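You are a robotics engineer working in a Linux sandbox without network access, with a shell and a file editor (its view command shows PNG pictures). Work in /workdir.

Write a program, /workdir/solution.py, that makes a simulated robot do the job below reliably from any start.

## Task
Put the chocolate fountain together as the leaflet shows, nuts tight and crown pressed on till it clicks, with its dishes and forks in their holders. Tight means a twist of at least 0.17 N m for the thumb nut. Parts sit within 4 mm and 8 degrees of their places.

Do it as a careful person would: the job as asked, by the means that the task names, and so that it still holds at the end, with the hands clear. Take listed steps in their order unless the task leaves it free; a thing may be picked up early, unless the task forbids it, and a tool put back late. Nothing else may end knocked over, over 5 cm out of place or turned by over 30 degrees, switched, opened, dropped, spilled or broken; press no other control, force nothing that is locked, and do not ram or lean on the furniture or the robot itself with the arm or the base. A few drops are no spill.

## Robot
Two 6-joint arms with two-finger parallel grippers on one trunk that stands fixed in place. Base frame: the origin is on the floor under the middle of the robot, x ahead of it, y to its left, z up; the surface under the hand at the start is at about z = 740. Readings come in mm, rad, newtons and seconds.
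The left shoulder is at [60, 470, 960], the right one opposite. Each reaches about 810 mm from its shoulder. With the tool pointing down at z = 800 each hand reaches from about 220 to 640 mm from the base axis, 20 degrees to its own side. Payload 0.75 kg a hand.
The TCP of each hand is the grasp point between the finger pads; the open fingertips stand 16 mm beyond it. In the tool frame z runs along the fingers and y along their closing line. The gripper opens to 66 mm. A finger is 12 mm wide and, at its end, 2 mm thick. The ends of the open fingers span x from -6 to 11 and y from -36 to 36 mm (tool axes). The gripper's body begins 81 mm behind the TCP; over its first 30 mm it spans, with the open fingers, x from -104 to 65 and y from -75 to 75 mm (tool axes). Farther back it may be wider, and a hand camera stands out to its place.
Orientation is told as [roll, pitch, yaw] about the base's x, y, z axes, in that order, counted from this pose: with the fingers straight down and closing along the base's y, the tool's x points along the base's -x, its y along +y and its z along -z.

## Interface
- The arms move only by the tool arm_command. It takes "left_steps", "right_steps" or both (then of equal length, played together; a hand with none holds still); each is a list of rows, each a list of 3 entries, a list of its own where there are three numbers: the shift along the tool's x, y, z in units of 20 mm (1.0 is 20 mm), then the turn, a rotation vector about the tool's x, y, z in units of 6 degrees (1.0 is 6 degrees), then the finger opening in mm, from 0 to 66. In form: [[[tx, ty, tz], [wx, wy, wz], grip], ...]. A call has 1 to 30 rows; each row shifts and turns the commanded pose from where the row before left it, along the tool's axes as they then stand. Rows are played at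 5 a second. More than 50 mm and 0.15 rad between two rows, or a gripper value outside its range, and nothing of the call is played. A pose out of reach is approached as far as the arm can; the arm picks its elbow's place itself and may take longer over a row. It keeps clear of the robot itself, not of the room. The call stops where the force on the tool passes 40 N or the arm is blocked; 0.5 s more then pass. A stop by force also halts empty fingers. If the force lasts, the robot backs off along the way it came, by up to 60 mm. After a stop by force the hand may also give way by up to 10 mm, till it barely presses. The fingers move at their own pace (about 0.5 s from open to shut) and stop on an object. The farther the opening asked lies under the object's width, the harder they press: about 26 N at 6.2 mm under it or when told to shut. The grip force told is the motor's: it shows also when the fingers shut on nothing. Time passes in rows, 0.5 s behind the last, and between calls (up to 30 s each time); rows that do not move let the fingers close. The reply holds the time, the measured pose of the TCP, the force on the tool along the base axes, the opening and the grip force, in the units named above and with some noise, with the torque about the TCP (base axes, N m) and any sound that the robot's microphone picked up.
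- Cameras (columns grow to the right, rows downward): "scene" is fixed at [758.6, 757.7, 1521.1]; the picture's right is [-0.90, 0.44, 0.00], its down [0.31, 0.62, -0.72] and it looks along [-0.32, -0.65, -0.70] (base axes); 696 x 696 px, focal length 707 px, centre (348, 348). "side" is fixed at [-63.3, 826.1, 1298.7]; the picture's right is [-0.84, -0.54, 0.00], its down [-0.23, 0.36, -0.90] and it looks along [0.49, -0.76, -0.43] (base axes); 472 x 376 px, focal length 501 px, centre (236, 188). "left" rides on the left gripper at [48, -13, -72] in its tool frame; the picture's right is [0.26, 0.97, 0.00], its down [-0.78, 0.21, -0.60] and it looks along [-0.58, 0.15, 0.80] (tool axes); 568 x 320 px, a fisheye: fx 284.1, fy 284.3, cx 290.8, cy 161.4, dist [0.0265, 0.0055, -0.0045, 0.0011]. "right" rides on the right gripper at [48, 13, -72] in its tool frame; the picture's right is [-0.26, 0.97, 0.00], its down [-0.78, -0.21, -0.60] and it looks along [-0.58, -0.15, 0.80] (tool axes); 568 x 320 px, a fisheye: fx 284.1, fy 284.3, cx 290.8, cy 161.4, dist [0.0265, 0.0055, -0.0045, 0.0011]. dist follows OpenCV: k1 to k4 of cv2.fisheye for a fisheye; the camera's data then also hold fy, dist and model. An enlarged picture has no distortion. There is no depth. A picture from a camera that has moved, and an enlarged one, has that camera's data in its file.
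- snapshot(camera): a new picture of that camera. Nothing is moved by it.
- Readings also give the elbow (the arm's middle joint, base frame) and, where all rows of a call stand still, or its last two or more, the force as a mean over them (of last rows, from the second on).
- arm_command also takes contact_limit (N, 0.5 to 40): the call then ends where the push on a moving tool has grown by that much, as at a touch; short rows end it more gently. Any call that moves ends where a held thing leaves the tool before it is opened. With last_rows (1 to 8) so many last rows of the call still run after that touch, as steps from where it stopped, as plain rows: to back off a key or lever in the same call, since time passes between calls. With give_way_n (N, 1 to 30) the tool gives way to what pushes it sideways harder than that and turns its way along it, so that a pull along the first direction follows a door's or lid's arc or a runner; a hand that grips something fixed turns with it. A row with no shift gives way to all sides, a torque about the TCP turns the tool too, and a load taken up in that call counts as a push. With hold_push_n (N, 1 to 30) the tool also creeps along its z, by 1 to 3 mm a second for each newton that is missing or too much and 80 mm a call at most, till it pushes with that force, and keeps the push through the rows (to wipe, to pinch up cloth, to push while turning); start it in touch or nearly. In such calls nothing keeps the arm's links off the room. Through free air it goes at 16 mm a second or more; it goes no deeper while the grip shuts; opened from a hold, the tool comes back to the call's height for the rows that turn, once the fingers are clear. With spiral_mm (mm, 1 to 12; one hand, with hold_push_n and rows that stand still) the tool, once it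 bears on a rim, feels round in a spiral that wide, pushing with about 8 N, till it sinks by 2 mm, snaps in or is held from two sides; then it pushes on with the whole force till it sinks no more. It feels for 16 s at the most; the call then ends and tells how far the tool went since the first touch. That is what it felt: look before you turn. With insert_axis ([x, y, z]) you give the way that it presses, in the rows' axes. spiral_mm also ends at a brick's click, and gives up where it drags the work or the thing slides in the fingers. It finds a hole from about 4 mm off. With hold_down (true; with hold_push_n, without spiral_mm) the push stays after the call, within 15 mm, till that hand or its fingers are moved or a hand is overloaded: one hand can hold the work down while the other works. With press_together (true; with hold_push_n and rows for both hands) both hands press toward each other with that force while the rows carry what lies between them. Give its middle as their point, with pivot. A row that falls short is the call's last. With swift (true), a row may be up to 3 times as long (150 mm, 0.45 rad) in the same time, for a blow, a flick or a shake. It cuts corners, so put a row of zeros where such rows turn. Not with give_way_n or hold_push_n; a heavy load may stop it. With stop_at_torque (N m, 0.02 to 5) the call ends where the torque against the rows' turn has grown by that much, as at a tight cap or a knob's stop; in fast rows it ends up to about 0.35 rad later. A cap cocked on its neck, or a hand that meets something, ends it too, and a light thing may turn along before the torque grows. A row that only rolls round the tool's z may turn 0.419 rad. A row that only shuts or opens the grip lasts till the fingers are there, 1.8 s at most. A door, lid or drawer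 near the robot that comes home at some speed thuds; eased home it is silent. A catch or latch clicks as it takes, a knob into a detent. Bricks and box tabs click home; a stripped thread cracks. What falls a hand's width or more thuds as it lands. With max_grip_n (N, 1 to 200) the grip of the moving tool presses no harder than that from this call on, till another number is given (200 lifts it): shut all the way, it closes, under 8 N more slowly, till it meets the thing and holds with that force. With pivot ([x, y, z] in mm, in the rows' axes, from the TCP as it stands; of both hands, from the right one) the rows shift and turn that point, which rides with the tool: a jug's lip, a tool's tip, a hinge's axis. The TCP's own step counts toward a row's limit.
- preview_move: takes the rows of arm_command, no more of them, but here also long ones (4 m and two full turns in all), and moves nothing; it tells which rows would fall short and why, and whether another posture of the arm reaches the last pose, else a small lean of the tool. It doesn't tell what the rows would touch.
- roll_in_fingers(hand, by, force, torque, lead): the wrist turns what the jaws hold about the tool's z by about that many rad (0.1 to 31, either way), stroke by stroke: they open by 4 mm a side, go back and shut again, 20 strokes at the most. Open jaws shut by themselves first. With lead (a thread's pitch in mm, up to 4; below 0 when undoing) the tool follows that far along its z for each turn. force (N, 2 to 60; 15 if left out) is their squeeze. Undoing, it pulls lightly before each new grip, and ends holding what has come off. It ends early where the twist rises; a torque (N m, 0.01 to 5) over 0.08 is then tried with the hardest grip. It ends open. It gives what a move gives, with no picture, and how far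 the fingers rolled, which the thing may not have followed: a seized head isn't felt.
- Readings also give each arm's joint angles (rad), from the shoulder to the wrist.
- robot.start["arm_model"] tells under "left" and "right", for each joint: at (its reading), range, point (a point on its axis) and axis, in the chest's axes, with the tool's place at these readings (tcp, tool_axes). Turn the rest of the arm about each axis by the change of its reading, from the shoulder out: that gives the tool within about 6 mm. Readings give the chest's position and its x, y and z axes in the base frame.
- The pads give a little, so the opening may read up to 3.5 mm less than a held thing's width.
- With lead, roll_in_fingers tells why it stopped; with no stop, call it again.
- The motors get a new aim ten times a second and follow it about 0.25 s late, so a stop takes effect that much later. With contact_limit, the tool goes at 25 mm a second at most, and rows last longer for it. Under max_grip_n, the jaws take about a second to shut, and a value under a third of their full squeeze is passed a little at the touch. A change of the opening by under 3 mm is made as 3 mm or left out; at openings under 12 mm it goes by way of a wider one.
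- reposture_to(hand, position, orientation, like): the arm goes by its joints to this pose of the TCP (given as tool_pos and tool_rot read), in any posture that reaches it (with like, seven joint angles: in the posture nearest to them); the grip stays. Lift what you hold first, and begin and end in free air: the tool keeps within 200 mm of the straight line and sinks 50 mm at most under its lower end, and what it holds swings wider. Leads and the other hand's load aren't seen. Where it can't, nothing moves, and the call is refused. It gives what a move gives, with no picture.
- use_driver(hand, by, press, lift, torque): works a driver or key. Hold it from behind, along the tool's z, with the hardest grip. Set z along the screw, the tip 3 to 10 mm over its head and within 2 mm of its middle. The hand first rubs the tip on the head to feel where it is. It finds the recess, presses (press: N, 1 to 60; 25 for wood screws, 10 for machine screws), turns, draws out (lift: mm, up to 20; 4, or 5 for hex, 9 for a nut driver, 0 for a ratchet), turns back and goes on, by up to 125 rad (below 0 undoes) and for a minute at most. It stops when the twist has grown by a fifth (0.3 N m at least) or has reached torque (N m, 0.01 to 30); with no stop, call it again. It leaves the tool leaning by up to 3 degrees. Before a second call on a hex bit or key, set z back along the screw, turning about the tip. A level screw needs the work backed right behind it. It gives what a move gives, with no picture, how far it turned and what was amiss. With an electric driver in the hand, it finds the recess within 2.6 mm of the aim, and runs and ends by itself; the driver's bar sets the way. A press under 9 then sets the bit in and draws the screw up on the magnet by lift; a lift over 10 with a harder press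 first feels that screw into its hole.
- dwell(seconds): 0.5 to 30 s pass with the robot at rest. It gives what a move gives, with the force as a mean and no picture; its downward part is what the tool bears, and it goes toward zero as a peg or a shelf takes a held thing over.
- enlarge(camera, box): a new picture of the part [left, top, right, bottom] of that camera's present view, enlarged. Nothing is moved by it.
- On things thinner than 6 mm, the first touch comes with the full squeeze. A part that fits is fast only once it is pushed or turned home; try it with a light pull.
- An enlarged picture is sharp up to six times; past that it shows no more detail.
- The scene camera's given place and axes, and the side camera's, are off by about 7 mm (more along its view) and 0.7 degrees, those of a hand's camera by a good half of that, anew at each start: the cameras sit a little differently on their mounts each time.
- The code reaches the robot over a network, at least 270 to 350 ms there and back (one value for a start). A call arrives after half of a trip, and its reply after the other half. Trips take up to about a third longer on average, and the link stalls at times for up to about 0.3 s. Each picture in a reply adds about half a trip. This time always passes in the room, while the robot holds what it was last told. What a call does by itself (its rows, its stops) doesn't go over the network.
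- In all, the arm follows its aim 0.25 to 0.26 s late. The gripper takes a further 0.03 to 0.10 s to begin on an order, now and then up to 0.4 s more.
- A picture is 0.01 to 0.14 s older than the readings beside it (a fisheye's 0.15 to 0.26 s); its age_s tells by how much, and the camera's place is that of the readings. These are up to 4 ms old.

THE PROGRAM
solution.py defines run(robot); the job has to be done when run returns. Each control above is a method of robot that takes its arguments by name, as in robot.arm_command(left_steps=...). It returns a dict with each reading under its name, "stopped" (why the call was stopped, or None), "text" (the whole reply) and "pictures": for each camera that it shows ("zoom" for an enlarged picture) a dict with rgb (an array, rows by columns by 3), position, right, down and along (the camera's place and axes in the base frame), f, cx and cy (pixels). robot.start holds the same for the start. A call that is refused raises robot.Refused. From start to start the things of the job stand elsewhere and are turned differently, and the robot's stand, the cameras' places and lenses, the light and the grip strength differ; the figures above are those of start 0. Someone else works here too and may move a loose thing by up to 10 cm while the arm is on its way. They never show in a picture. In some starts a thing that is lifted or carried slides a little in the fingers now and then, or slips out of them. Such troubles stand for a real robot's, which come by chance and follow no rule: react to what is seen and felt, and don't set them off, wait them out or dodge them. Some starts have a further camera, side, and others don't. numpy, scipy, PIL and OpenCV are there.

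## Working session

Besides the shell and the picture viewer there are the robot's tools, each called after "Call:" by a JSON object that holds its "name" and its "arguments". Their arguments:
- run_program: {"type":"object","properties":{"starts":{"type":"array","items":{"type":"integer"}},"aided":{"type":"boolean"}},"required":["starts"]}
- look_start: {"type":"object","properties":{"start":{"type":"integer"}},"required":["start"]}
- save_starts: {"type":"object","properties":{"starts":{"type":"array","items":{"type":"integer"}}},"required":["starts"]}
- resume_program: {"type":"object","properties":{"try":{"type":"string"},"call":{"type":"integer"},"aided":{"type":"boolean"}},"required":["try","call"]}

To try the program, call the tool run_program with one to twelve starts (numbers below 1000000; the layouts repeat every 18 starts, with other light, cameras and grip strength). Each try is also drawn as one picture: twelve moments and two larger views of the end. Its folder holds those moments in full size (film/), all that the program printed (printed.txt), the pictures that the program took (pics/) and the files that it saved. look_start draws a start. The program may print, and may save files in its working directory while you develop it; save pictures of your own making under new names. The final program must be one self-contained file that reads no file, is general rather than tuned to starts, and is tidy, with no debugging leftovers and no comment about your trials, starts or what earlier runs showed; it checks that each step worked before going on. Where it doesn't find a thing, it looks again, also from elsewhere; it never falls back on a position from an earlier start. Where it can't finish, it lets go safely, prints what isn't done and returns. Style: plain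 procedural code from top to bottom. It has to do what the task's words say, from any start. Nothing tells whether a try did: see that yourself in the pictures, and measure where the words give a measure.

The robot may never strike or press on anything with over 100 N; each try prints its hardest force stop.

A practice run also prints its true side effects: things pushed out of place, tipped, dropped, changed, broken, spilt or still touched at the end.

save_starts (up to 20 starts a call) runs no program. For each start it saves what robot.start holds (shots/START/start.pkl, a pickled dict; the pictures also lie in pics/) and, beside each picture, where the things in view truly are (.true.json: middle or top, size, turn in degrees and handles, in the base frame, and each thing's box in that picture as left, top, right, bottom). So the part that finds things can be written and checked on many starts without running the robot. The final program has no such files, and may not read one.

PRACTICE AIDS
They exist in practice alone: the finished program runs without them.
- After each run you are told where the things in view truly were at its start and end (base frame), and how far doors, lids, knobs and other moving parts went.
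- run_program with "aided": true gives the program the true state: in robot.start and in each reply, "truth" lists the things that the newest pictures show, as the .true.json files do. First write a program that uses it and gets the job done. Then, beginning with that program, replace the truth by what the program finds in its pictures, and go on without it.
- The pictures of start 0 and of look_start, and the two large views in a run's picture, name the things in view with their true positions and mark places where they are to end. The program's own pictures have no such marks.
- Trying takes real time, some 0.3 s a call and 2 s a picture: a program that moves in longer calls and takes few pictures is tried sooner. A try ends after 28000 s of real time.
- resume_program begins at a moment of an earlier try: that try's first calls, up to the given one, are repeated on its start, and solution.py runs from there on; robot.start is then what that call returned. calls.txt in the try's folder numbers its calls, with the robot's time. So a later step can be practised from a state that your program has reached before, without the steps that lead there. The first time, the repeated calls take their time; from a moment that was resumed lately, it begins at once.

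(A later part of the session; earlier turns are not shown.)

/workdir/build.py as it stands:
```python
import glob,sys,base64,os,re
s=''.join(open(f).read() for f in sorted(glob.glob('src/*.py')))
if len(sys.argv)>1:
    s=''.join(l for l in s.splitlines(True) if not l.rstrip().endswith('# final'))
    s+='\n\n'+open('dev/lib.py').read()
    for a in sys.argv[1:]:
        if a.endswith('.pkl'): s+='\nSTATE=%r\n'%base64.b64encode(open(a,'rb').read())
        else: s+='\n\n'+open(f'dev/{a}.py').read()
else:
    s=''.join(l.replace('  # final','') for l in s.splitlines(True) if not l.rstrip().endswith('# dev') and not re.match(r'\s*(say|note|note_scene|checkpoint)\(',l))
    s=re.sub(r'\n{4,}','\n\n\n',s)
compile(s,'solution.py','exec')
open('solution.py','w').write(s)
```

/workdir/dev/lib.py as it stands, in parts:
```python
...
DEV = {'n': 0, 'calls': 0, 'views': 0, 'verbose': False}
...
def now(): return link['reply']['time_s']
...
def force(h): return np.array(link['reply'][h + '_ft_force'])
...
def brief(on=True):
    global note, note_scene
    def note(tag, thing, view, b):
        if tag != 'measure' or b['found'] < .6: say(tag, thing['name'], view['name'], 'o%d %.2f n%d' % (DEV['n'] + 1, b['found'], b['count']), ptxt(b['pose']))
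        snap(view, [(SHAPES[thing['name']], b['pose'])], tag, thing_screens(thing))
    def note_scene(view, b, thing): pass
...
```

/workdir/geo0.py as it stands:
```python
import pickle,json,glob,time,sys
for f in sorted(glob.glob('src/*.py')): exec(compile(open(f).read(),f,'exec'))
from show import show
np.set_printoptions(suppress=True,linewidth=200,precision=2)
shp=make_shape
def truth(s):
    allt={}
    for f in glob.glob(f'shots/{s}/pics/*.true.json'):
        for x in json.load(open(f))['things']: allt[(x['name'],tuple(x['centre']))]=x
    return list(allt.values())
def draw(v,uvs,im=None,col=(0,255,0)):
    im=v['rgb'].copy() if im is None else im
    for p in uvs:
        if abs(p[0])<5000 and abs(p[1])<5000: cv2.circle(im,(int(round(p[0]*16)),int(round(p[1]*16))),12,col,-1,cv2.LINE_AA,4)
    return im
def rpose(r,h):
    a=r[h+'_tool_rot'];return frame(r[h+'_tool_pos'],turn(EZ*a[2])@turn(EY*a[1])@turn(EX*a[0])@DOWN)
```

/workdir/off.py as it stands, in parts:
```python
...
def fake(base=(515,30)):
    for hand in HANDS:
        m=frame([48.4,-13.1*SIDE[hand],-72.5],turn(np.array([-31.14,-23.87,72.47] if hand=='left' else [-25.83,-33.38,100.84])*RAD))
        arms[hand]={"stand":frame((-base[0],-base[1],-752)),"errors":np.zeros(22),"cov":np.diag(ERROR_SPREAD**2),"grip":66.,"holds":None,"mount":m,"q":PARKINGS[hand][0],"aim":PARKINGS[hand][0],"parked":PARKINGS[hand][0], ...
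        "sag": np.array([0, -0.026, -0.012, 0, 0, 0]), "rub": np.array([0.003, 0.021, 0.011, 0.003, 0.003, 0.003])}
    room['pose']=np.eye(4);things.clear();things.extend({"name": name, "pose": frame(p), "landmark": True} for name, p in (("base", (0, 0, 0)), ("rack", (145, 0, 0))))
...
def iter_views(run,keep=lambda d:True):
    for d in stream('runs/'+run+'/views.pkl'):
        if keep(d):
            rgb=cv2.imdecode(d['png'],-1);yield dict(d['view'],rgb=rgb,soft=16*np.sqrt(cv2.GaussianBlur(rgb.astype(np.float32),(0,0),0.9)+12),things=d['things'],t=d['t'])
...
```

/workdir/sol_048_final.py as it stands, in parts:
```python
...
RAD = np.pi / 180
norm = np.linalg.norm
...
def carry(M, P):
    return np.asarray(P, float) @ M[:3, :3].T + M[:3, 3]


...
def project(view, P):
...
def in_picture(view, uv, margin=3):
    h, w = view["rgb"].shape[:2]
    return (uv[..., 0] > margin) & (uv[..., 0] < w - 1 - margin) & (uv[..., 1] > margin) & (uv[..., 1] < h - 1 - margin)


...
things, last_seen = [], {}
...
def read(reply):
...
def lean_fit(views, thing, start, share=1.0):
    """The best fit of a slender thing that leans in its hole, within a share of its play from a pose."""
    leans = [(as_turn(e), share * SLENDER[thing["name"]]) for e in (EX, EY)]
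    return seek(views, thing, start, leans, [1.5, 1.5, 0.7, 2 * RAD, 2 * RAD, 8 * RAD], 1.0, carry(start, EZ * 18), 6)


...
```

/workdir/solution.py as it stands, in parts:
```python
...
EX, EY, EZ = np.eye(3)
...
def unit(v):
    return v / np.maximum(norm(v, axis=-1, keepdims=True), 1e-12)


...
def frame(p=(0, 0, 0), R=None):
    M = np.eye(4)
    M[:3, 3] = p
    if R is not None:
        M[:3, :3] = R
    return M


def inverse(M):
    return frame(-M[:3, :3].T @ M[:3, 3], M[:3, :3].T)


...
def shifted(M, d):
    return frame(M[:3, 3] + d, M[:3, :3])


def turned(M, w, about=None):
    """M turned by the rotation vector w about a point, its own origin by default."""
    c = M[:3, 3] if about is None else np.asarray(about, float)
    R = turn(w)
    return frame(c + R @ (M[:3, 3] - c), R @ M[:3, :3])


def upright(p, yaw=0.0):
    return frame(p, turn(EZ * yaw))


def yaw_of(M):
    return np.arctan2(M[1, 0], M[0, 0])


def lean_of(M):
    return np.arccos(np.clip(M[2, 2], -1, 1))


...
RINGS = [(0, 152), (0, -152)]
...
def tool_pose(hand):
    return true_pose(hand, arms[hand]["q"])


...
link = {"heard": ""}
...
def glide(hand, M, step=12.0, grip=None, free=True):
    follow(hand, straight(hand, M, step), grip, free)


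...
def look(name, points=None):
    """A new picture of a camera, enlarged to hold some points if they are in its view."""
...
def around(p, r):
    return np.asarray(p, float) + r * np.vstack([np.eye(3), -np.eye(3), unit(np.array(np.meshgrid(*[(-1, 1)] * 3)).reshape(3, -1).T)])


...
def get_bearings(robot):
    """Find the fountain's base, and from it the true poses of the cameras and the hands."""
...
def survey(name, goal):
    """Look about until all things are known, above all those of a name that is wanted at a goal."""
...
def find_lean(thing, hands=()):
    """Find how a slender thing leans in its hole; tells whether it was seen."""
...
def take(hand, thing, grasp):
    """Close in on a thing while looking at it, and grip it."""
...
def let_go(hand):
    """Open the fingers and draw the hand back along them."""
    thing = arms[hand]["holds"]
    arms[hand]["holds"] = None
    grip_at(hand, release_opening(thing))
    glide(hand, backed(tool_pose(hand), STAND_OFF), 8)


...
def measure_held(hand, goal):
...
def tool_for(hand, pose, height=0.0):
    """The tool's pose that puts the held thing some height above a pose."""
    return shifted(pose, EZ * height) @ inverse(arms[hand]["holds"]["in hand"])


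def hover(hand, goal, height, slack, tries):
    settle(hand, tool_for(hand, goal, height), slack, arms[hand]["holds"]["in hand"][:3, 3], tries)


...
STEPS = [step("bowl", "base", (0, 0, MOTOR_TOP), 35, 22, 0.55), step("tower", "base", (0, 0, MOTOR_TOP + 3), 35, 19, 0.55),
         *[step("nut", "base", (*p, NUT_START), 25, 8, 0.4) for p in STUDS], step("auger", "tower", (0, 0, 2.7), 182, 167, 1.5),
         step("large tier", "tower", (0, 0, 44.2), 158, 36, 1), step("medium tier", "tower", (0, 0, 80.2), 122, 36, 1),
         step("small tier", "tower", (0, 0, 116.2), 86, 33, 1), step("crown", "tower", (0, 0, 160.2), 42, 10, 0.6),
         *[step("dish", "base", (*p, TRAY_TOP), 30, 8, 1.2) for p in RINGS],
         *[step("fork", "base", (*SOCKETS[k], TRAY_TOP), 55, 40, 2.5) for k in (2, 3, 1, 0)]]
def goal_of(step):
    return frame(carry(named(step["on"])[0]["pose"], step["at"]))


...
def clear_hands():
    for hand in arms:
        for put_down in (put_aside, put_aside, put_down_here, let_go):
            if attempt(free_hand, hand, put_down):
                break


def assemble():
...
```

```bash
cd /workdir && tail -12 off.py && cat > u5.py <<'E'
exec(open('off.py').read())
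import sys
run=sys.argv[1]
fake()
last=-99
for v in iter_views(run,lambda d:d['name']=='scene' and d['t']<2000):
    if v['t']-last<(12 if v['t']<300 else 150): continue
    things[:]=[{'name':n,'pose':p} for n,p in v['things']]
    F=[t for t in things if t['name']=='fork']
    if len(F)<4: continue
    out=[]
    for t in F:
        if not in_picture(v,project(v,carry(t['pose'],[(0,0,40),(0,0,158)]))).all(): out.append('      -      ');continue
        b=lean_fit([v],t,t['pose']); out.append('%.2f %s'%(b['found'],b['pose'][:2,2]/RAD))
    if any('[' in o for o in out): last=v['t'];print('%5.0f'%v['t'],' | '.join(out))
E
python3 u5.py 047_start547 2>&1 | tail -30
```

```text
    for d in stream('runs/'+run+'/views.pkl'):
        if keep(d):
            rgb=cv2.imdecode(d['png'],-1);yield dict(d['view'],rgb=rgb,soft=16*np.sqrt(cv2.GaussianBlur(rgb.astype(np.float32),(0,0),0.9)+12),things=d['things'],t=d['t'])
def cp(p):
    a,t,c,n,_,*more=pickle.load(open('runs/'+p+'.pkl','rb'));arms.update(a);things[:]=t;cameras.update(c);room.update(more[2] if len(more)>2 else {});[arms[h].setdefault('parked',PARKINGS[h][0]) for h in HANDS];return more
def set_things(v): things[:]=[{'name':n,'pose':p,'landmark':n in('base','rack') or (n in TWOFOLD and norm(p[:2,3])<3 and p[2,3]<75)} for n,p in v['things']]

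def stream(p):
    with open(p,'rb') as f:
        while True:
            try: yield from pickle.load(f)
            except EOFError: return
    4 0.80 [-1.71 -3.07] | 0.87 [-1.78 -3.1 ] | 0.83 [-0.09  1.08] | 0.75 [-2.09 -3.61]
   90 0.82 [-1.14 -1.53] | 0.84 [-1.16 -1.57] | 0.81 [0.41 2.08] | 0.77 [-1.16 -1.71]
  220 0.82 [-1.11 -1.54] | 0.84 [-1.22 -1.87] | 0.81 [0.43 2.11] | 0.80 [-1.14 -1.72]
  288 0.83 [-1.1  -1.57] | 0.84 [-1.19 -1.85] | 0.82 [0.44 2.14] | 0.81 [-1.14 -1.78]
  731 0.82 [-1.08 -2.99] | 0.85 [-1.06 -3.  ] | 0.80 [1.9  4.23] | 0.80 [-1.   -2.91]
 1205 0.85 [-2.43 -4.43] | 0.83 [-2.32 -4.19] | 0.83 [2.57 4.43] | 0.77 [-2.28 -4.24]
 1356 0.84 [-2.27 -4.19] | 0.83 [-2.53 -4.86] | 0.82 [2.45 4.41] | 0.80 [-2.3  -4.35]
 1586 0.85 [-2.26 -4.03] | 0.84 [-2.55 -4.86] | 0.83 [2.5  4.37] | 0.79 [-2.34 -4.33]
 1756 0.90 [-1.43 -1.72] |       -       |       -       |       -      
 1921 0.80 [-2.41 -0.23] |       -       | 0.83 [2.5  4.37] | 0.77 [-2.37 -4.33]
```

```bash
cd /workdir && cat > u6.py <<'E'
import glob,re,numpy as np
np.set_printoptions(suppress=True, linewidth=200, precision=1)
rows=[]
for r in sorted(glob.glob('runs/04[47]_*')):
    M=None;hand=None
    for l in open(r+'/log.txt'):
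        m=re.match(r'\[(\d+)\] close fork (left|right) ',l)
        if m: hand=m.group(2)
        m=re.match(r'\[(\d+)\] MEASURED fork \[(.*?)\] \[(.*?)\] (.*)',l)
        if m: M=(int(m.group(1)),np.array(m.group(2).split(),float),np.array(m.group(3).split(),float),m.group(4))
        m=re.match(r'\[(\d+)\] lean fork scene o\d+ (\S+) n\d+ \[(.*?)\] lean \[(.*?)\] yaw (\S+)',l)
        if m and M and 4<int(m.group(1))-M[0]<19 and abs(float(m.group(3).split()[2])-12)<3 and M[1][2]<8:
            lean=np.array(m.group(4).split(),float);p=np.array(m.group(3).split(),float);p[:2]-=np.sign(p[:2])*[64,124]
            rows.append((r[5:],hand,int(m.group(1))-M[0],M[1],M[2],M[3],float(m.group(2)),p[:2],lean,float(m.group(5))));M=None
L=np.array([np.linalg.norm(r[8]) for r in rows]);print(len(rows),np.histogram(L,[0,.5,1,1.5,2,2.5,3,4,9])[0])
for h in('left','right'): print(h,np.mean([l<1.3 for l,r in zip(L,rows) if r[1]==h]))
pre=np.array([np.linalg.norm(r[4]) for r in rows])
for a,b in((0,.15),(.15,.3),(.3,.6),(.6,9)): k=(pre>=a)&(pre<b);print('pre lean',a,b,k.sum(),np.mean(L[k]<1.3))
dt=np.array([r[2] for r in rows])
for a,b in((0,11),(11,13),(13,14),(14,20)): k=(dt>=a)&(dt<b);print('dt',a,b,k.sum(),np.mean(L[k]<1.3))
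for r,l in zip(rows,L):
    if l>1.3 and r[0][:3]=='047':
        y=np.radians(r[9]);R=np.array([[np.cos(y),np.sin(y)],[-np.sin(y),np.cos(y)]])
        print(r[0][4:],r[1][0],r[3],r[4],r[5],'->',r[6],'foot',R@r[7],'lean',R@r[8],'mid %.1f'%np.linalg.norm(r[7]+79*np.radians(r[8])))
E
python3 u6.py
```

```text
104 [23 15  4  4 11 12 21 14]
left 0.4225352112676056
right 0.3333333333333333
pre lean 0 0.15 19 0.42105263157894735
pre lean 0.15 0.3 42 0.40476190476190477
pre lean 0.3 0.6 26 0.34615384615384615
pre lean 0.6 9 17 0.4117647058823529
dt 0 11 21 0.47619047619047616
dt 11 13 30 0.36666666666666664
dt 13 14 21 0.2857142857142857
dt 14 20 32 0.4375
start150 r [1.2 1.1 5. ] [-0.3 -1. ] [3, 1, 3] -> 0.81 foot [-0.7  0.5] lean [2.2 2.7] mid 4.8
start150 r [-1.7  4.1  5. ] [-0.4 -1.3] [-1, 3] -> 0.75 foot [-0.1 -0.6] lean [-2.5  0.8] mid 3.6
start150 l [ 0.5 -0.6  3.7] [-0.2  0.2] [3, 1] -> 0.8 foot [ 2.6 -1.2] lean [-3.6  1.9] mid 2.7
start150 l [ 0.4 -2.2  1.7] [ 0.1 -0. ] [3, 1] -> 0.89 foot [ 1.7 -0.7] lean [-3.7  0. ] mid 3.5
start152 r [-0.  -0.2  2.1] [0.2 0. ] [3, -1, 3] -> 0.49 foot [-0.2 -1.4] lean [-0.6  6.4] mid 7.5
start152 r [ 1.1 -0.   7.8] [-0.2  0.4] [1, 3] -> 0.57 foot [0.7 0. ] lean [-2.  -1.6] mid 3.0
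start152 l [0.8 0.1 6.2] [-0.7  0.8] [3, 1] -> 0.67 foot [-0.7 -0.3] lean [-1.3 -2.5] mid 4.5
start155 l [ 0.1 -1.3  5.7] [-0.1  0.3] [1, 3] -> 0.85 foot [-0.   0.1] lean [-2.1 -1.5] mid 3.5
start155 l [-0.3 -1.2  4.3] [ 0.4 -0. ] [1, 3] -> 0.72 foot [-0.2  0.8] lean [ 2.  -0.7] mid 2.6
start156 r [0.7 1.5 5. ] [-0.1 -0.4] [3, 1] -> 0.77 foot [-0.4 -0.2] lean [-2.6  0.5] mid 3.9
start156 l [ 0.2 -1.9  2.8] [-0.1  0.4] [1, 3] -> 0.87 foot [0.6 0. ] lean [ 0.7 -3.5] mid 5.0
start156 l [ 0.6 -0.3  1.9] [-0.1 -0.1] [1, 3] -> 0.79 foot [ 1.2 -0.6] lean [-2.6  1.5] mid 2.8
start156 l [ 0.9 -2.4  3.5] [-0.1 -0.2] [1, 3] -> 0.79 foot [ 0.8 -0.5] lean [ 2.4 -0.1] mid 4.1
start159 r [0.7 0.4 4.5] [0.1 0. ] [3, 1] -> 0.8 foot [-0.8  0.2] lean [3.2 0.1] mid 3.6
start159 l [ 0.5 -0.6  6.3] [ 0.1 -0.1] [3, 1, 3] -> 0.85 foot [ 1.  -0.8] lean [-3.1 -0.7] mid 3.6
start159 l [0.1 0.1 2.9] [ 0.  -0.2] [1, 3] -> 0.69 foot [1.4 0.2] lean [-1.5 -2.2] mid 2.8
start161 r [ 0.2 -0.3  2.1] [ 0.1 -0.2] [3, 1] -> 0.78 foot [-0.7  0. ] lean [3.5 0.7] mid 4.3
start161 l [0.5 0.3 2.2] [0.  0.4] [1, 3] -> 0.68 foot [ 1.  -0.8] lean [-3.8 -1.1] mid 4.8
start161 l [ 0.6 -1.1  5.3] [-0.   0.1] [1, 3] -> 0.65 foot [ 0.5 -1.8] lean [-1.6  4.6] mid 4.8
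start161 l [ 0.5 -1.2  4.2] [-0.5 -0.2] [1, 3] -> 0.66 foot [-1.1  2.7] lean [ 3.3 -5.5] mid 6.0
start542 r [-1.  -1.  -1.2] [0.  0.1] [3, 1] -> 0.44 foot [ 0.3 -2.5] lean [-1.1  4.3] mid 3.5
start542 r [-0.  -0.8  0.6] [0.  0.2] [-1, -1] -> 0.75 foot [1.4 0.8] lean [-1.6  2.7] mid 4.6
start542 l [-0.2 -0.9  1.1] [-0.   0.1] [3, 1] -> 0.82 foot [ 0.1 -0.3] lean [-2.8  0.5] mid 3.7
start547 r [-0.2  0.5  4.3] [-0.1 -0.1] [3, 1] -> 0.78 foot [ 0.5 -0.2] lean [-2.1  0.8] mid 2.6
start547 l [ 0.9 -0.8  0.3] [-0.5  0.4] [1] -> 0.86 foot [ 0.1 -1.2] lean [-1.5 -0.2] mid 2.4
start550 l [ 0.9 -0.3  3.7] [ 0.3 -0.3] [3, 1] -> 0.69 foot [-0.9 -0.5] lean [2.6 0.4] mid 2.7
start550 l [-0.1 -0.1  6.1] [-0.1  0.2] [3, 1] -> 0.76 foot [-0.1  0.7] lean [ 1.8 -1.2] mid 2.5
start554 r [-0.2 -1.3  1.6] [0.  0.1] [3, 1] -> 0.82 foot [0.3 1. ] lean [-1.2 -2.9] mid 3.3
start554 l [0.8 0.4 4.9] [-0.2 -0. ] [1] -> 0.12 foot [-2.5 -1.2] lean [7.2 1.9] mid 7.6
start554 l [-0.3 -0.1  3.8] [-0.1  0.2] [3, 1] -> 0.68 foot [-1.   0.6] lean [ 4.5 -3. ] mid 6.3
start554 l [ 0.4 -0.3 -1.3] [ 0.1 -0. ] [3, 1] -> 0.53 foot [0.  1.3] lean [ 1.6 -5. ] mid 6.1
start554 l [ 0.4 -0.4  2.4] [-0.1  0.2] [3, 1] -> 0.7 foot [ 1.6 -1.5] lean [-3.2  2.4] mid 3.4
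start554 l [ 0.3 -1.3  2.5] [-0.1 -0. ] [3, 1] -> 0.72 foot [0.  0.6] lean [ 3.  -1.9] mid 4.6
start556 r [1.  0.2 4.9] [-0.2  0.2] [3, 1] -> 0.62 foot [-1.5 -2.6] lean [0.6 2.1] mid 0.7
start556 l [-0.2  0.   1.4] [-0.1  0. ] [3, 1] -> 0.7 foot [0.4 0.7] lean [ 0.  -2.7] mid 3.2
start556 l [-0.3  0.6  2.5] [-0.2 -0. ] [3, 1] -> 0.76 foot [ 0.2 -0.7] lean [1.2 1.7] mid 2.4
```

```bash
cd /workdir && cat > dev/forks.py <<'E'
brief()
RNG = np.random.default_rng(int(re.findall(r'\d+', os.getcwd())[-1]))
def true_fork(goal):
    B = DEV['base']; look('scene', around(goal[:3, 3] + 80 * EZ, 120))
    for x in DEV['truth']:
        if x['name'] == 'fountain base': B = np.array(x['centre'][:2])
    F = [(np.array(x['centre'][:2]) - B - goal[:2, 3], x['tilt'], x['yaw']) for x in DEV['truth'] if 'fork' in x['name']]
    return min(F, key=lambda f: norm(f[0]), default=None)
def stand_fork(hand, fork, goal):
    order = list(RNG.permutation(6)) + list(RNG.permutation(4))[:3]
    socket = goal[:3, 3].copy()
    for again, S in enumerate(order):
        if again:
            take(hand, fork, inverse(fork["in hand"]))
        goal = upright(socket, yaw_of(fork["pose"]))
        glide(hand, tool_for(hand, goal, 3), 4, free=False)
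        measure_held(hand, goal)
        T = tool_pose(hand); ahead = unit(T[:3, 2] * [1, 1, 0]); d = {1: -ahead, 2: ahead, 3: np.cross(EZ, ahead) * RNG.choice([-1, 1])}.get(S, 0 * EZ)
        aim = shifted(turned(goal, np.cross(EZ, d) * 1.3 * RAD), 0.8 * d)
        hover(hand, aim, {0: 0.7, 4: -0.7, 5: 0.7}.get(S, 1.2), 0.6, 4)
        before = fork['pose'].copy(); f0 = force(hand)
        if S == 5:
            read(link['robot'].arm_command(**{hand + '_steps': [[[0, 0, 0], [0, 0, 0], 0]] * 3}, max_grip_n=2))
            read(link['robot'].arm_command(**{hand + '_steps': [[[0, 0, 0], [0, 0, 0], 15]]}, max_grip_n=2))
            read(link['robot'].arm_command(**{hand + '_steps': [[[0, 0, 0], [0, 0, 0], 15]]}, max_grip_n=200))
        let_go(hand)
        seen = find_lean(fork, [hand])
        rec = dict(S=int(S), again=again, hand=hand, socket=socket, ahead=ahead, d=d, before=before, after=fork['pose'].copy(), seen=seen, true=true_fork(goal), t=now(), f=f0, tool=T, cov=fork['lean doubt'])
        with open('recs.pkl', 'ab') as f: pickle.dump([rec], f)
        if again >= 5 and seen and lean_of(fork['pose']) < 2.1 * RAD: return
def main(robot):
    DEV['troubles'] = 8
    DEV['base'] = [np.array(x['centre'][:2]) for x in robot.start['truth'] if x['name'] == 'fountain base'][0]
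    get_bearings(robot)
    survey('bowl', np.eye(4))
    for name, z in (('bowl', 70), ('tower', 73), ('large tier', 117), ('medium tier', 153), ('small tier', 189), ('crown', 233)):
        things.append({'name': name, 'pose': frame((0, 0, z)), 'done': True})
    for p in RINGS: things.append({'name': 'dish', 'pose': frame((*p, 12)), 'done': True})
    del STEPS[:-4]
    assemble()
    clear_hands()
    for wait in (0, 4):
        for _ in range(wait): read(robot.dwell(seconds=30))
        for step in STEPS:
            if step['thing']:
                fork = step['thing']; seen = find_lean(fork)
                with open('recs.pkl', 'ab') as f: pickle.dump([dict(S='end', socket=goal_of(step)[:3, 3], after=fork['pose'].copy(), seen=seen, true=true_fork(goal_of(step)), t=now(), cov=fork['lean doubt'])], f)
E
python3 build.py full forks && grep -n "def main" solution.py
```

```text
2436:def main(robot):
2471:def main(robot):
```

Call:
{"name": "run_program", "arguments": {"starts": [200,201,203,206,207,600,602,604,605,610], "aided": true}}

```text
start 200: the program ran to its end; ended at 1672 s after 1089 calls; force stops 0; side effects: none; picture: runs/049_start200/film.png
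truly, at the start (base frame, mm): fountain bowl middle [595.0, 357.0, 770.0], turned 102.0 degrees; fountain tower middle [357.0, 308.0, 837.0], turned 103.0 degrees; fountain auger middle [660.0, -30.0, 845.0], turned -90.0 degrees; large fountain tier middle [595.0, -280.0, 769.0], turned -90.0 degrees; medium fountain tier middle [401.0, -383.0, 769.0], turned 45.0 degrees; small fountain tier middle [388.0, -219.0, 769.0], turned 101.0 degrees; sprinkle dish middle [364.0, -12.0, 770.0], turned -175.0 degrees; sprinkle dish middle [380.0, -100.0, 770.0], turned 77.0 degrees; dipping fork middle [659.0, 208.0, 831.0], turned -90.0 degrees; dipping fork middle [661.0, 153.0, 831.0], turned -90.0 degrees; dipping fork middle [659.0, 88.0, 831.0], turned -90.0 degrees; dipping fork middle [659.0, 28.0, 831.0], turned -90.0 degrees; thumb nut middle [442.0, 292.0, 759.0], turned -80.0 degrees; thumb nut middle [450.0, 363.0, 759.0], turned 79.0 degrees; fountain crown middle [316.0, 68.0, 775.0], turned -98.0 degrees; fountain base middle [515.0, 30.0, 798.0], turned -90.0 degrees
truly, at the end (base frame, mm): fountain bowl middle [595.0, 357.0, 770.0], turned 102.0 degrees; fountain tower middle [357.0, 308.0, 837.0], turned 103.0 degrees; fountain auger middle [660.0, -30.0, 845.0], turned -90.0 degrees; large fountain tier middle [595.0, -280.0, 769.0], turned -90.0 degrees; medium fountain tier middle [401.0, -383.0, 769.0], turned 46.0 degrees; small fountain tier middle [388.0, -219.0, 769.0], turned 101.0 degrees; sprinkle dish middle [364.0, -12.0, 770.0], turned -175.0 degrees; sprinkle dish middle [380.0, -100.0, 770.0], turned 77.0 degrees; dipping fork middle [580.0, 150.0, 843.0], turned -115.0 degrees; dipping fork middle [450.0, 153.0, 843.0], turned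 -95.0 degrees; dipping fork middle [579.0, -94.0, 843.0], turned -118.0 degrees; dipping fork middle [451.0, -91.0, 843.0], turned -57.0 degrees; thumb nut middle [442.0, 292.0, 759.0], turned -80.0 degrees; thumb nut middle [450.0, 363.0, 759.0], turned 79.0 degrees; fountain crown middle [316.0, 68.0, 775.0], turned -98.0 degrees
[759] the left hand has missed the fork

start 201: the program ran to its end; ended at 1659 s after 1041 calls; force stops 0; side effects: none; picture: runs/049_start201/film.png
truly, at the start (base frame, mm): fountain bowl middle [576.0, 366.0, 770.0], turned -54.0 degrees; fountain tower middle [375.0, 370.0, 837.0], turned -90.0 degrees; fountain auger middle [660.0, -30.0, 845.0], turned -90.0 degrees; large fountain tier middle [595.0, -280.0, 769.0], turned -90.0 degrees; medium fountain tier middle [439.0, -399.0, 769.0], turned 95.0 degrees; small fountain tier middle [333.0, -230.0, 769.0], turned -116.0 degrees; sprinkle dish middle [329.0, -20.0, 770.0], turned 61.0 degrees; sprinkle dish middle [438.0, -261.0, 770.0], turned 157.0 degrees; dipping fork middle [659.0, 208.0, 831.0], turned -90.0 degrees; dipping fork middle [660.0, 150.0, 831.0], turned -90.0 degrees; dipping fork middle [659.0, 88.0, 831.0], turned -90.0 degrees; dipping fork middle [659.0, 28.0, 831.0], turned -90.0 degrees; thumb nut middle [330.0, 251.0, 759.0], turned -36.0 degrees; thumb nut middle [395.0, 148.0, 759.0], turned -136.0 degrees; fountain crown middle [315.0, 62.0, 775.0], turned 47.0 degrees; fountain base middle [515.0, 30.0, 798.0], turned -90.0 degrees
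truly, at the end (base frame, mm): fountain bowl middle [576.0, 366.0, 770.0], turned -54.0 degrees; fountain tower middle [375.0, 370.0, 837.0], turned -90.0 degrees; fountain auger middle [660.0, -30.0, 845.0], turned -90.0 degrees; large fountain tier middle [595.0, -280.0, 769.0], turned -90.0 degrees; medium fountain tier middle [439.0, -399.0, 769.0], turned 95.0 degrees; small fountain tier middle [333.0, -230.0, 769.0], turned -116.0 degrees; sprinkle dish middle [329.0, -20.0, 770.0], turned 61.0 degrees; sprinkle dish middle [438.0, -261.0, 770.0], turned 157.0 degrees; dipping fork middle [581.0, 156.0, 843.0], turned -112.0 degrees; dipping fork middle [448.0, 154.0, 843.0], turned -70.0 degrees; dipping fork middle [585.0, -92.0, 843.0], turned -113.0 degrees; dipping fork middle [453.0, -89.0, 843.0], turned -53.0 degrees; thumb nut middle [330.0, 251.0, 759.0], turned -36.0 degrees; thumb nut middle [395.0, 148.0, 759.0], turned -136.0 degrees; fountain crown middle [315.0, 62.0, 775.0], turned 47.0 degrees

start 203: the program ran to its end; ended at 1323 s after 845 calls; force stops 0; side effects: none; picture: runs/049_start203/film.png
truly, at the start (base frame, mm): fountain bowl middle [566.0, 303.0, 770.0], turned -89.0 degrees; fountain tower middle [328.0, 311.0, 837.0], turned 8.0 degrees; fountain auger middle [610.0, -80.0, 845.0], turned -90.0 degrees; large fountain tier middle [504.0, -302.0, 769.0], turned 4.0 degrees; medium fountain tier middle [321.0, -450.0, 769.0], turned 166.0 degrees; small fountain tier middle [327.0, -291.0, 769.0], turned 105.0 degrees; sprinkle dish middle [254.0, 81.0, 770.0], turned 88.0 degrees; sprinkle dish middle [300.0, -180.0, 770.0], turned -90.0 degrees; dipping fork middle [608.0, 158.0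, 831.0], turned -90.0 degrees; dipping fork middle [610.0, 100.0, 831.0], turned -90.0 degrees; dipping fork middle [608.0, 38.0, 831.0], turned -90.0 degrees; dipping fork middle [608.0, -22.0, 831.0], turned -90.0 degrees; thumb nut middle [331.0, 86.0, 759.0], turned 21.0 degrees; thumb nut middle [292.0, 199.0, 759.0], turned 128.0 degrees; fountain crown middle [266.0, 10.0, 775.0], turned 19.0 degrees; fountain base middle [465.0, -20.0, 798.0], turned -90.0 degrees
truly, at the end (base frame, mm): fountain bowl middle [566.0, 303.0, 770.0], turned -89.0 degrees; fountain tower middle [328.0, 311.0, 837.0], turned 8.0 degrees; fountain auger middle [610.0, -80.0, 845.0], turned -90.0 degrees; large fountain tier middle [504.0, -302.0, 769.0], turned 5.0 degrees; medium fountain tier middle [321.0, -450.0, 769.0], turned 166.0 degrees; small fountain tier middle [327.0, -291.0, 769.0], turned 105.0 degrees; sprinkle dish middle [254.0, 81.0, 770.0], turned 88.0 degrees; sprinkle dish middle [300.0, -180.0, 770.0], turned -90.0 degrees; dipping fork middle [528.0, 104.0, 843.0], turned -110.0 degrees; dipping fork middle [400.0, 105.0, 843.0], turned 169.0 degrees; dipping fork middle [401.0, -144.0, 843.0], turned -104.0 degrees; dipping fork middle [533.0, -141.0, 843.0], turned -92.0 degrees; thumb nut middle [331.0, 86.0, 759.0], turned 21.0 degrees; thumb nut middle [292.0, 199.0, 759.0], turned 128.0 degrees; fountain crown middle [266.0, 10.0, 775.0], turned 19.0 degrees; truffle middle [500.0, 683.0, 748.0], turned 36.0 degrees

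start 206: the program ran to its end; ended at 1508 s after 941 calls; force stops 0; side effects: none; picture: runs/049_start206/film.png
truly, at the start (base frame, mm): fountain bowl middle [597.0, 358.0, 770.0], turned -69.0 degrees; fountain tower middle [395.0, 392.0, 837.0], turned -99.0 degrees; fountain auger middle [660.0, -30.0, 845.0], turned -90.0 degrees; large fountain tier middle [617.0, -256.0, 769.0], turned -91.0 degrees; medium fountain tier middle [443.0, -448.0, 769.0], turned -12.0 degrees; small fountain tier middle [354.0, -165.0, 769.0], turned -7.0 degrees; sprinkle dish middle [380.0, -48.0, 770.0], turned 149.0 degrees; sprinkle dish middle [310.0, -277.0, 770.0], turned 118.0 degrees; dipping fork middle [658.0, 208.0, 831.0], turned -90.0 degrees; dipping fork middle [660.0, 153.0, 831.0], turned -90.0 degrees; dipping fork middle [658.0, 88.0, 831.0], turned -90.0 degrees; dipping fork middle [658.0, 28.0, 831.0], turned -90.0 degrees; thumb nut middle [284.0, 251.0, 753.0], turned -86.0 degrees; thumb nut middle [309.0, 318.0, 759.0], turned -10.0 degrees; fountain crown middle [372.0, 191.0, 775.0], turned 21.0 degrees; fountain base middle [515.0, 30.0, 798.0], turned -90.0 degrees
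truly, at the end (base frame, mm): fountain bowl middle [597.0, 358.0, 770.0], turned -69.0 degrees; fountain tower middle [395.0, 392.0, 837.0], turned -99.0 degrees; fountain auger middle [660.0, -30.0, 845.0], turned -90.0 degrees; large fountain tier middle [617.0, -256.0, 769.0], turned -91.0 degrees; medium fountain tier middle [443.0, -448.0, 769.0], turned -12.0 degrees; small fountain tier middle [354.0, -165.0, 769.0], turned -7.0 degrees; sprinkle dish middle [380.0, -48.0, 770.0], turned 149.0 degrees; sprinkle dish middle [310.0, -277.0, 770.0], turned 118.0 degrees; dipping fork middle [578.0, 156.0, 843.0], turned -121.0 degrees; dipping fork middle [452.0, 155.0, 843.0], turned 162.0 degrees; dipping fork middle [582.0, -98.0, 843.0], turned -125.0 degrees; dipping fork middle [454.0, -96.0, 843.0], turned -45.0 degrees; thumb nut middle [284.0, 251.0, 753.0], turned -86.0 degrees; thumb nut middle [309.0, 318.0, 759.0], turned -10.0 degrees; fountain crown middle [372.0, 191.0, 775.0], turned 21.0 degrees

start 207: the program ran to its end; ended at 1395 s after 751 calls; force stops 0; side effects: none; picture: runs/049_start207/film.png
truly, at the start (base frame, mm): fountain bowl middle [611.0, 352.0, 770.0], turned 69.0 degrees; fountain tower middle [378.0, 246.0, 837.0], turned -27.0 degrees; fountain auger middle [660.0, -80.0, 845.0], turned -90.0 degrees; large fountain tier middle [572.0, -307.0, 769.0], turned -95.0 degrees; medium fountain tier middle [535.0, -490.0, 769.0], turned -61.0 degrees; small fountain tier middle [340.0, -289.0, 769.0], turned -142.0 degrees; sprinkle dish middle [333.0, -76.0, 770.0], turned 77.0 degrees; sprinkle dish middle [445.0, -354.0, 770.0], turned -150.0 degrees; dipping fork middle [658.0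, 158.0, 831.0], turned -90.0 degrees; dipping fork middle [660.0, 103.0, 831.0], turned -90.0 degrees; dipping fork middle [658.0, 38.0, 831.0], turned -90.0 degrees; dipping fork middle [658.0, -22.0, 831.0], turned -90.0 degrees; thumb nut middle [287.0, 120.0, 752.0], turned 88.0 degrees; thumb nut middle [344.0, 358.0, 759.0], turned -7.0 degrees; fountain crown middle [320.0, -1.0, 775.0], turned -108.0 degrees; fountain base middle [515.0, -20.0, 798.0], turned -90.0 degrees
truly, at the end (base frame, mm): fountain bowl middle [611.0, 352.0, 770.0], turned 69.0 degrees; fountain tower middle [378.0, 246.0, 837.0], turned -27.0 degrees; fountain auger middle [660.0, -80.0, 845.0], turned -90.0 degrees; large fountain tier middle [572.0, -307.0, 769.0], turned -95.0 degrees; medium fountain tier middle [535.0, -490.0, 769.0], turned -61.0 degrees; small fountain tier middle [340.0, -289.0, 769.0], turned -142.0 degrees; sprinkle dish middle [333.0, -76.0, 770.0], turned 77.0 degrees; sprinkle dish middle [445.0, -354.0, 770.0], turned -150.0 degrees; dipping fork middle [452.0, 104.0, 843.0], turned -175.0 degrees; dipping fork middle [578.0, -146.0, 843.0], turned -63.0 degrees; dipping fork middle [449.0, -145.0, 843.0], turned -65.0 degrees; dipping fork middle [659.0, -23.0, 831.0], turned -92.0 degrees; thumb nut middle [287.0, 120.0, 752.0], turned 88.0 degrees; thumb nut middle [344.0, 358.0, 759.0], turned -7.0 degrees; fountain crown middle [320.0, -1.0, 775.0], turned -108.0 degrees
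[1099] no hand can bring the fork to its place
[1099] no hand can bring the fork to its place
[1099] no hand can bring the fork to its place
[1099] no hand can bring the fork to its place
[1099] no hand can bring the fork to its place
[1099] no hand can bring the fork to its place
[1099] no hand can bring the fork to its place
[1099] no hand can bring the fork to its place

start 600: the program ran to its end; ended at 1791 s after 998 calls; force stops 0; side effects: none; picture: runs/049_start600/film.png
truly, at the start (base frame, mm): fountain bowl middle [617.0, 356.0, 770.0], turned 12.0 degrees; fountain tower middle [422.0, 369.0, 837.0], turned 116.0 degrees; fountain auger middle [660.0, -30.0, 845.0], turned -90.0 degrees; large fountain tier middle [595.0, -280.0, 769.0], turned -90.0 degrees; medium fountain tier middle [433.0, -364.0, 769.0], turned -19.0 degrees; small fountain tier middle [439.0, -231.0, 769.0], turned 73.0 degrees; sprinkle dish middle [368.0, -37.0, 770.0], turned -18.0 degrees; sprinkle dish middle [386.0, 121.0, 770.0], turned 172.0 degrees; dipping fork middle [659.0, 208.0, 831.0], turned -90.0 degrees; dipping fork middle [661.0, 153.0, 831.0], turned -90.0 degrees; dipping fork middle [659.0, 88.0, 831.0], turned -90.0 degrees; dipping fork middle [659.0, 28.0, 831.0], turned -90.0 degrees; thumb nut middle [290.0, 123.0, 753.0], turned -14.0 degrees; thumb nut middle [305.0, 385.0, 759.0], turned 42.0 degrees; fountain crown middle [339.0, 207.0, 775.0], turned -133.0 degrees; fountain base middle [515.0, 30.0, 798.0], turned -90.0 degrees
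truly, at the end (base frame, mm): fountain bowl middle [617.0, 356.0, 770.0], turned 12.0 degrees; fountain tower middle [422.0, 369.0, 837.0], turned 116.0 degrees; fountain auger middle [660.0, -30.0, 845.0], turned -90.0 degrees; large fountain tier middle [595.0, -280.0, 769.0], turned -90.0 degrees; medium fountain tier middle [433.0, -364.0, 769.0], turned -18.0 degrees; small fountain tier middle [439.0, -231.0, 769.0], turned 73.0 degrees; sprinkle dish middle [368.0, -37.0, 770.0], turned -18.0 degrees; sprinkle dish middle [386.0, 121.0, 770.0], turned 173.0 degrees; dipping fork middle [574.0, 154.0, 843.0], turned -113.0 degrees; dipping fork middle [449.0, 153.0, 843.0], turned -98.0 degrees; dipping fork middle [579.0, -94.0, 843.0], turned -122.0 degrees; dipping fork middle [447.0, -96.0, 843.0], turned -55.0 degrees; thumb nut middle [290.0, 124.0, 753.0], turned -13.0 degrees; thumb nut middle [305.0, 385.0, 759.0], turned 42.0 degrees; fountain crown middle [339.0, 207.0, 775.0], turned -133.0 degrees
[711] the left arm did not get to its goal
[1052] the left arm did not get to its goal
[1078] the left arm did not get to its goal

start 602: the program ran to its end; ended at 1547 s after 888 calls; force stops 0; side effects: none; picture: runs/049_start602/film.png
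truly, at the start (base frame, mm): fountain bowl middle [597.0, 358.0, 770.0], turned -69.0 degrees; fountain tower middle [395.0, 392.0, 837.0], turned -99.0 degrees; fountain auger middle [660.0, -30.0, 845.0], turned -90.0 degrees; large fountain tier middle [617.0, -256.0, 769.0], turned -90.0 degrees; medium fountain tier middle [443.0, -448.0, 769.0], turned -12.0 degrees; small fountain tier middle [354.0, -165.0, 769.0], turned -6.0 degrees; sprinkle dish middle [380.0, -48.0, 770.0], turned 150.0 degrees; sprinkle dish middle [310.0, -277.0, 770.0], turned 118.0 degrees; dipping fork middle [658.0, 208.0, 831.0], turned -90.0 degrees; dipping fork middle [660.0, 153.0, 831.0], turned -90.0 degrees; dipping fork middle [658.0, 88.0, 831.0], turned -90.0 degrees; dipping fork middle [658.0, 28.0, 831.0], turned -90.0 degrees; thumb nut middle [284.0, 252.0, 753.0], turned -86.0 degrees; thumb nut middle [309.0, 318.0, 759.0], turned -10.0 degrees; fountain crown middle [372.0, 191.0, 775.0], turned 21.0 degrees; fountain base middle [515.0, 30.0, 798.0], turned -90.0 degrees
truly, at the end (base frame, mm): fountain bowl middle [597.0, 358.0, 770.0], turned -69.0 degrees; fountain tower middle [395.0, 392.0, 837.0], turned -99.0 degrees; fountain auger middle [660.0, -30.0, 845.0], turned -90.0 degrees; large fountain tier middle [617.0, -256.0, 769.0], turned -90.0 degrees; medium fountain tier middle [443.0, -448.0, 769.0], turned -12.0 degrees; small fountain tier middle [354.0, -165.0, 769.0], turned -6.0 degrees; sprinkle dish middle [380.0, -48.0, 770.0], turned 150.0 degrees; sprinkle dish middle [310.0, -277.0, 770.0], turned 118.0 degrees; dipping fork middle [578.0, 151.0, 843.0], turned -172.0 degrees; dipping fork middle [451.0, 153.0, 843.0], turned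 -128.0 degrees; dipping fork middle [579.0, -93.0, 843.0], turned -126.0 degrees; dipping fork middle [450.0, -97.0, 843.0], turned -53.0 degrees; thumb nut middle [284.0, 252.0, 753.0], turned -86.0 degrees; thumb nut middle [309.0, 318.0, 759.0], turned -10.0 degrees; fountain crown middle [372.0, 191.0, 775.0], turned 21.0 degrees
[922] the left hand has missed the fork

start 604: the program ran to its end; ended at 1624 s after 891 calls; force stops 0; side effects: none; picture: runs/049_start604/film.png
truly, at the start (base frame, mm): fountain bowl middle [580.0, 385.0, 770.0], turned -179.0 degrees; fountain tower middle [386.0, 402.0, 837.0], turned -117.0 degrees; fountain auger middle [660.0, -30.0, 845.0], turned -90.0 degrees; large fountain tier middle [595.0, -280.0, 769.0], turned -90.0 degrees; medium fountain tier middle [518.0, -429.0, 769.0], turned -58.0 degrees; small fountain tier middle [345.0, -275.0, 769.0], turned -146.0 degrees; sprinkle dish middle [334.0, -40.0, 770.0], turned 18.0 degrees; sprinkle dish middle [477.0, -271.0, 770.0], turned -109.0 degrees; dipping fork middle [659.0, 208.0, 831.0], turned -90.0 degrees; dipping fork middle [661.0, 153.0, 831.0], turned -90.0 degrees; dipping fork middle [659.0, 88.0, 831.0], turned -90.0 degrees; dipping fork middle [659.0, 28.0, 831.0], turned -90.0 degrees; thumb nut middle [291.0, 98.0, 753.0], turned 80.0 degrees; thumb nut middle [410.0, 283.0, 759.0], turned 159.0 degrees; fountain crown middle [382.0, 223.0, 775.0], turned -83.0 degrees; fountain base middle [515.0, 30.0, 798.0], turned -90.0 degrees
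truly, at the end (base frame, mm): fountain bowl middle [580.0, 385.0, 770.0], turned -179.0 degrees; fountain tower middle [386.0, 402.0, 837.0], turned -117.0 degrees; fountain auger middle [660.0, -30.0, 845.0], turned -90.0 degrees; large fountain tier middle [595.0, -280.0, 769.0], turned -90.0 degrees; medium fountain tier middle [518.0, -429.0, 769.0], turned -58.0 degrees; small fountain tier middle [345.0, -275.0, 769.0], turned -146.0 degrees; sprinkle dish middle [334.0, -40.0, 770.0], turned 18.0 degrees; sprinkle dish middle [477.0, -271.0, 770.0], turned -108.0 degrees; dipping fork middle [580.0, 150.0, 843.0], turned -113.0 degrees; dipping fork middle [448.0, 153.0, 843.0], turned -98.0 degrees; dipping fork middle [574.0, -92.0, 843.0], turned -122.0 degrees; dipping fork middle [453.0, -92.0, 843.0], turned -57.0 degrees; thumb nut middle [290.0, 98.0, 753.0], turned 80.0 degrees; thumb nut middle [410.0, 283.0, 759.0], turned 159.0 degrees; fountain crown middle [382.0, 223.0, 775.0], turned -82.0 degrees

start 605: the program ran to its end; ended at 1762 s after 1046 calls; force stops 0; side effects: none; picture: runs/049_start605/film.png
truly, at the start (base frame, mm): fountain bowl middle [565.0, 392.0, 770.0], turned -111.0 degrees; fountain tower middle [375.0, 370.0, 837.0], turned -90.0 degrees; fountain auger middle [660.0, -30.0, 845.0], turned -90.0 degrees; large fountain tier middle [595.0, -280.0, 769.0], turned -90.0 degrees; medium fountain tier middle [526.0, -426.0, 769.0], turned 97.0 degrees; small fountain tier middle [425.0, -245.0, 769.0], turned -90.0 degrees; sprinkle dish middle [349.0, -76.0, 770.0], turned -139.0 degrees; sprinkle dish middle [370.0, -329.0, 770.0], turned 0.0 degrees; dipping fork middle [659.0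, 208.0, 831.0], turned -90.0 degrees; dipping fork middle [660.0, 150.0, 831.0], turned -90.0 degrees; dipping fork middle [659.0, 88.0, 831.0], turned -90.0 degrees; dipping fork middle [659.0, 28.0, 831.0], turned -90.0 degrees; thumb nut middle [399.0, 35.0, 759.0], turned 18.0 degrees; thumb nut middle [279.0, 160.0, 753.0], turned -90.0 degrees; fountain crown middle [302.0, -214.0, 775.0], turned 168.0 degrees; fountain base middle [515.0, 30.0, 798.0], turned -90.0 degrees
truly, at the end (base frame, mm): fountain bowl middle [565.0, 392.0, 770.0], turned -111.0 degrees; fountain tower middle [375.0, 370.0, 837.0], turned -90.0 degrees; fountain auger middle [660.0, -30.0, 845.0], turned -90.0 degrees; large fountain tier middle [595.0, -280.0, 769.0], turned -90.0 degrees; medium fountain tier middle [526.0, -426.0, 769.0], turned 97.0 degrees; small fountain tier middle [425.0, -245.0, 769.0], turned -90.0 degrees; sprinkle dish middle [349.0, -76.0, 770.0], turned -139.0 degrees; sprinkle dish middle [370.0, -329.0, 770.0], turned 0.0 degrees; dipping fork middle [579.0, 154.0, 843.0], turned -114.0 degrees; dipping fork middle [451.0, 154.0, 843.0], turned -173.0 degrees; dipping fork middle [583.0, -91.0, 843.0], turned -127.0 degrees; dipping fork middle [451.0, -93.0, 843.0], turned -55.0 degrees; thumb nut middle [399.0, 35.0, 759.0], turned 18.0 degrees; thumb nut middle [279.0, 160.0, 753.0], turned -90.0 degrees; fountain crown middle [302.0, -214.0, 775.0], turned 168.0 degrees
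[762] the left arm was stopped in row 1 (left hand): the held thing left the tool; the commanded

start 610: the program ran to its end; ended at 1481 s after 777 calls; force stops 0; side effects: none; picture: runs/049_start610/film.png
truly, at the start (base frame, mm): fountain bowl middle [577.0, 333.0, 770.0], turned 34.0 degrees; fountain tower middle [318.0, 342.0, 837.0], turned -81.0 degrees; fountain auger middle [660.0, -80.0, 845.0], turned -90.0 degrees; large fountain tier middle [595.0, -330.0, 769.0], turned -90.0 degrees; medium fountain tier middle [438.0, -507.0, 769.0], turned 129.0 degrees; small fountain tier middle [425.0, -295.0, 769.0], turned -90.0 degrees; sprinkle dish middle [313.0, -72.0, 770.0], turned -4.0 degrees; sprinkle dish middle [372.0, -191.0, 770.0], turned -157.0 degrees; dipping fork middle [659.0, 158.0, 831.0], turned -90.0 degrees; dipping fork middle [661.0, 103.0, 831.0], turned -90.0 degrees; dipping fork middle [659.0, 38.0, 831.0], turned -90.0 degrees; dipping fork middle [659.0, -22.0, 831.0], turned -90.0 degrees; thumb nut middle [356.0, 189.0, 759.0], turned 83.0 degrees; thumb nut middle [365.0, 136.0, 759.0], turned 23.0 degrees; fountain crown middle [318.0, 2.0, 775.0], turned -169.0 degrees; fountain base middle [515.0, -20.0, 798.0], turned -90.0 degrees
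truly, at the end (base frame, mm): fountain bowl middle [577.0, 333.0, 770.0], turned 34.0 degrees; fountain tower middle [318.0, 342.0, 837.0], turned -81.0 degrees; fountain auger middle [660.0, -80.0, 845.0], turned -90.0 degrees; large fountain tier middle [595.0, -330.0, 769.0], turned -90.0 degrees; medium fountain tier middle [438.0, -507.0, 769.0], turned 129.0 degrees; small fountain tier middle [425.0, -295.0, 769.0], turned -90.0 degrees; sprinkle dish middle [313.0, -72.0, 770.0], turned -4.0 degrees; sprinkle dish middle [372.0, -191.0, 770.0], turned -157.0 degrees; dipping fork middle [451.0, 104.0, 843.0], turned 123.0 degrees; dipping fork middle [579.0, -144.0, 843.0], turned -154.0 degrees; dipping fork middle [447.0, -146.0, 843.0], turned -67.0 degrees; dipping fork middle [659.0, -24.0, 831.0], turned -93.0 degrees; thumb nut middle [356.0, 189.0, 759.0], turned 83.0 degrees; thumb nut middle [365.0, 136.0, 759.0], turned 23.0 degrees; fountain crown middle [318.0, 2.0, 775.0], turned -169.0 degrees
[1111] the left hand has missed the fork
[1348] no hand can bring the fork to its place
[1348] no hand can bring the fork to its place
[1348] no hand can bring the fork to its place
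[1348] no hand can bring the fork to its place
[1348] no hand can bring the fork to its place
[1348] no hand can bring the fork to its place
[1348] no hand can bring the fork to its place
[1348] no hand can bring the fork to its place
ENOUGH
```

```bash
cd /workdir && cp sol_048_final.py solution.py && cat > u7.py <<'E'
import glob,pickle,numpy as np
np.set_printoptions(suppress=True, linewidth=200, precision=1)
def stream(p):
    with open(p,'rb') as f:
        while True:
            try: yield from pickle.load(f)
            except EOFError: return
R=[dict(r,run=d[14:]) for d in sorted(glob.glob('runs/049_*')) for r in stream(d+'/recs.pkl')]
n=np.linalg.norm
for r in R:
    r['lean']=np.degrees(r['after'][:2,2]);r['mid']=(r['after'][:3,3]+79*r['after'][:3,2]-r['socket'])[:2]
if __name__=='__main__':
  for S in range(6):
    Q=[r for r in R if r['S']==S and r['true']]
    L=np.array([n(r['lean']) for r in Q]);T=np.array([n(r['true'][0]) for r in Q]);tt=np.array([r['true'][1] for r in Q])
    print(S,len(Q),'seen %.2f'%np.mean([r['seen'] for r in Q]),'lean hist',np.histogram(L,[0,1,1.5,2,2.5,3,4,19])[0],'true tilt',np.bincount(tt.astype(int),minlength=7),'true mid',np.histogram(T,[0,1.5,2.5,3.3,4.01,5,20])[0],'along d %.2f'%np.mean([r['lean']@r['d'][:2]>0 for r in Q]))
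  Q=[r for r in R if r['true'] and r['seen']]
  for tag,k in (('side',lambda r:r['run'][0]=='2' and r['S']!='end'),('noside',lambda r:r['run'][0]=='6' and r['S']!='end'),('end side',lambda r:r['run'][0]=='2' and r['S']=='end'),('end noside',lambda r:r['run'][0]=='6' and r['S']=='end')):
    E=np.array([r['mid']-r['true'][0] for r in Q if k(r)]);D=np.array([n(r['lean'])-r['true'][1] for r in Q if k(r)])
    print(tag,len(E),'mid err pct',np.percentile(n(E,axis=1),[50,75,90,97]),'tilt err',np.percentile(D,[3,10,50,90,97]))
E
python3 u7.py
```

```text
0 55 seen 1.00 lean hist [14  3  4  5  6 20  3] true tilt [15  4  8 17  9  2  0] true mid [19  2 11  6 14  3] along d 0.00
1 55 seen 0.98 lean hist [ 2  2  8 10  8 13 12] true tilt [ 0  1 20 20 13  1  0] true mid [ 0  8 21  8 14  4] along d 1.00
2 56 seen 0.95 lean hist [ 2  7 10  9  7 19  2] true tilt [ 1  1 20 21 13  0  0] true mid [ 1  8 21  8 17  1] along d 0.89
3 55 seen 0.96 lean hist [ 1  6 11 13  5 16  3] true tilt [ 1  2 31 14  6  1  0] true mid [ 1 15 19  8 10  2] along d 1.00
4 43 seen 0.93 lean hist [12  2  2  5  3 14  5] true tilt [10  2  8 15  8  0  0] true mid [11  2 11  7 10  2] along d 0.00
5 43 seen 0.98 lean hist [18  4  6  5  6  4  0] true tilt [17  7 10  7  2  0  0] true mid [23  4 12  0  3  1] along d 0.00
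side 139 mid err pct [0.7 1.  1.6 2.4] tilt err [-0.8 -0.6  0.1  0.5  1.2]
noside 158 mid err pct [0.8 1.4 2.1 2.6] tilt err [-0.9 -0.5  0.2  1.   1.7]
end side 38 mid err pct [0.6 0.8 1.1 1.3] tilt err [-0.8 -0.5  0.1  0.3  0.4]
end noside 31 mid err pct [0.8 0.9 1.2 1.7] tilt err [-0.7 -0.5  0.   0.4  0.5]
```

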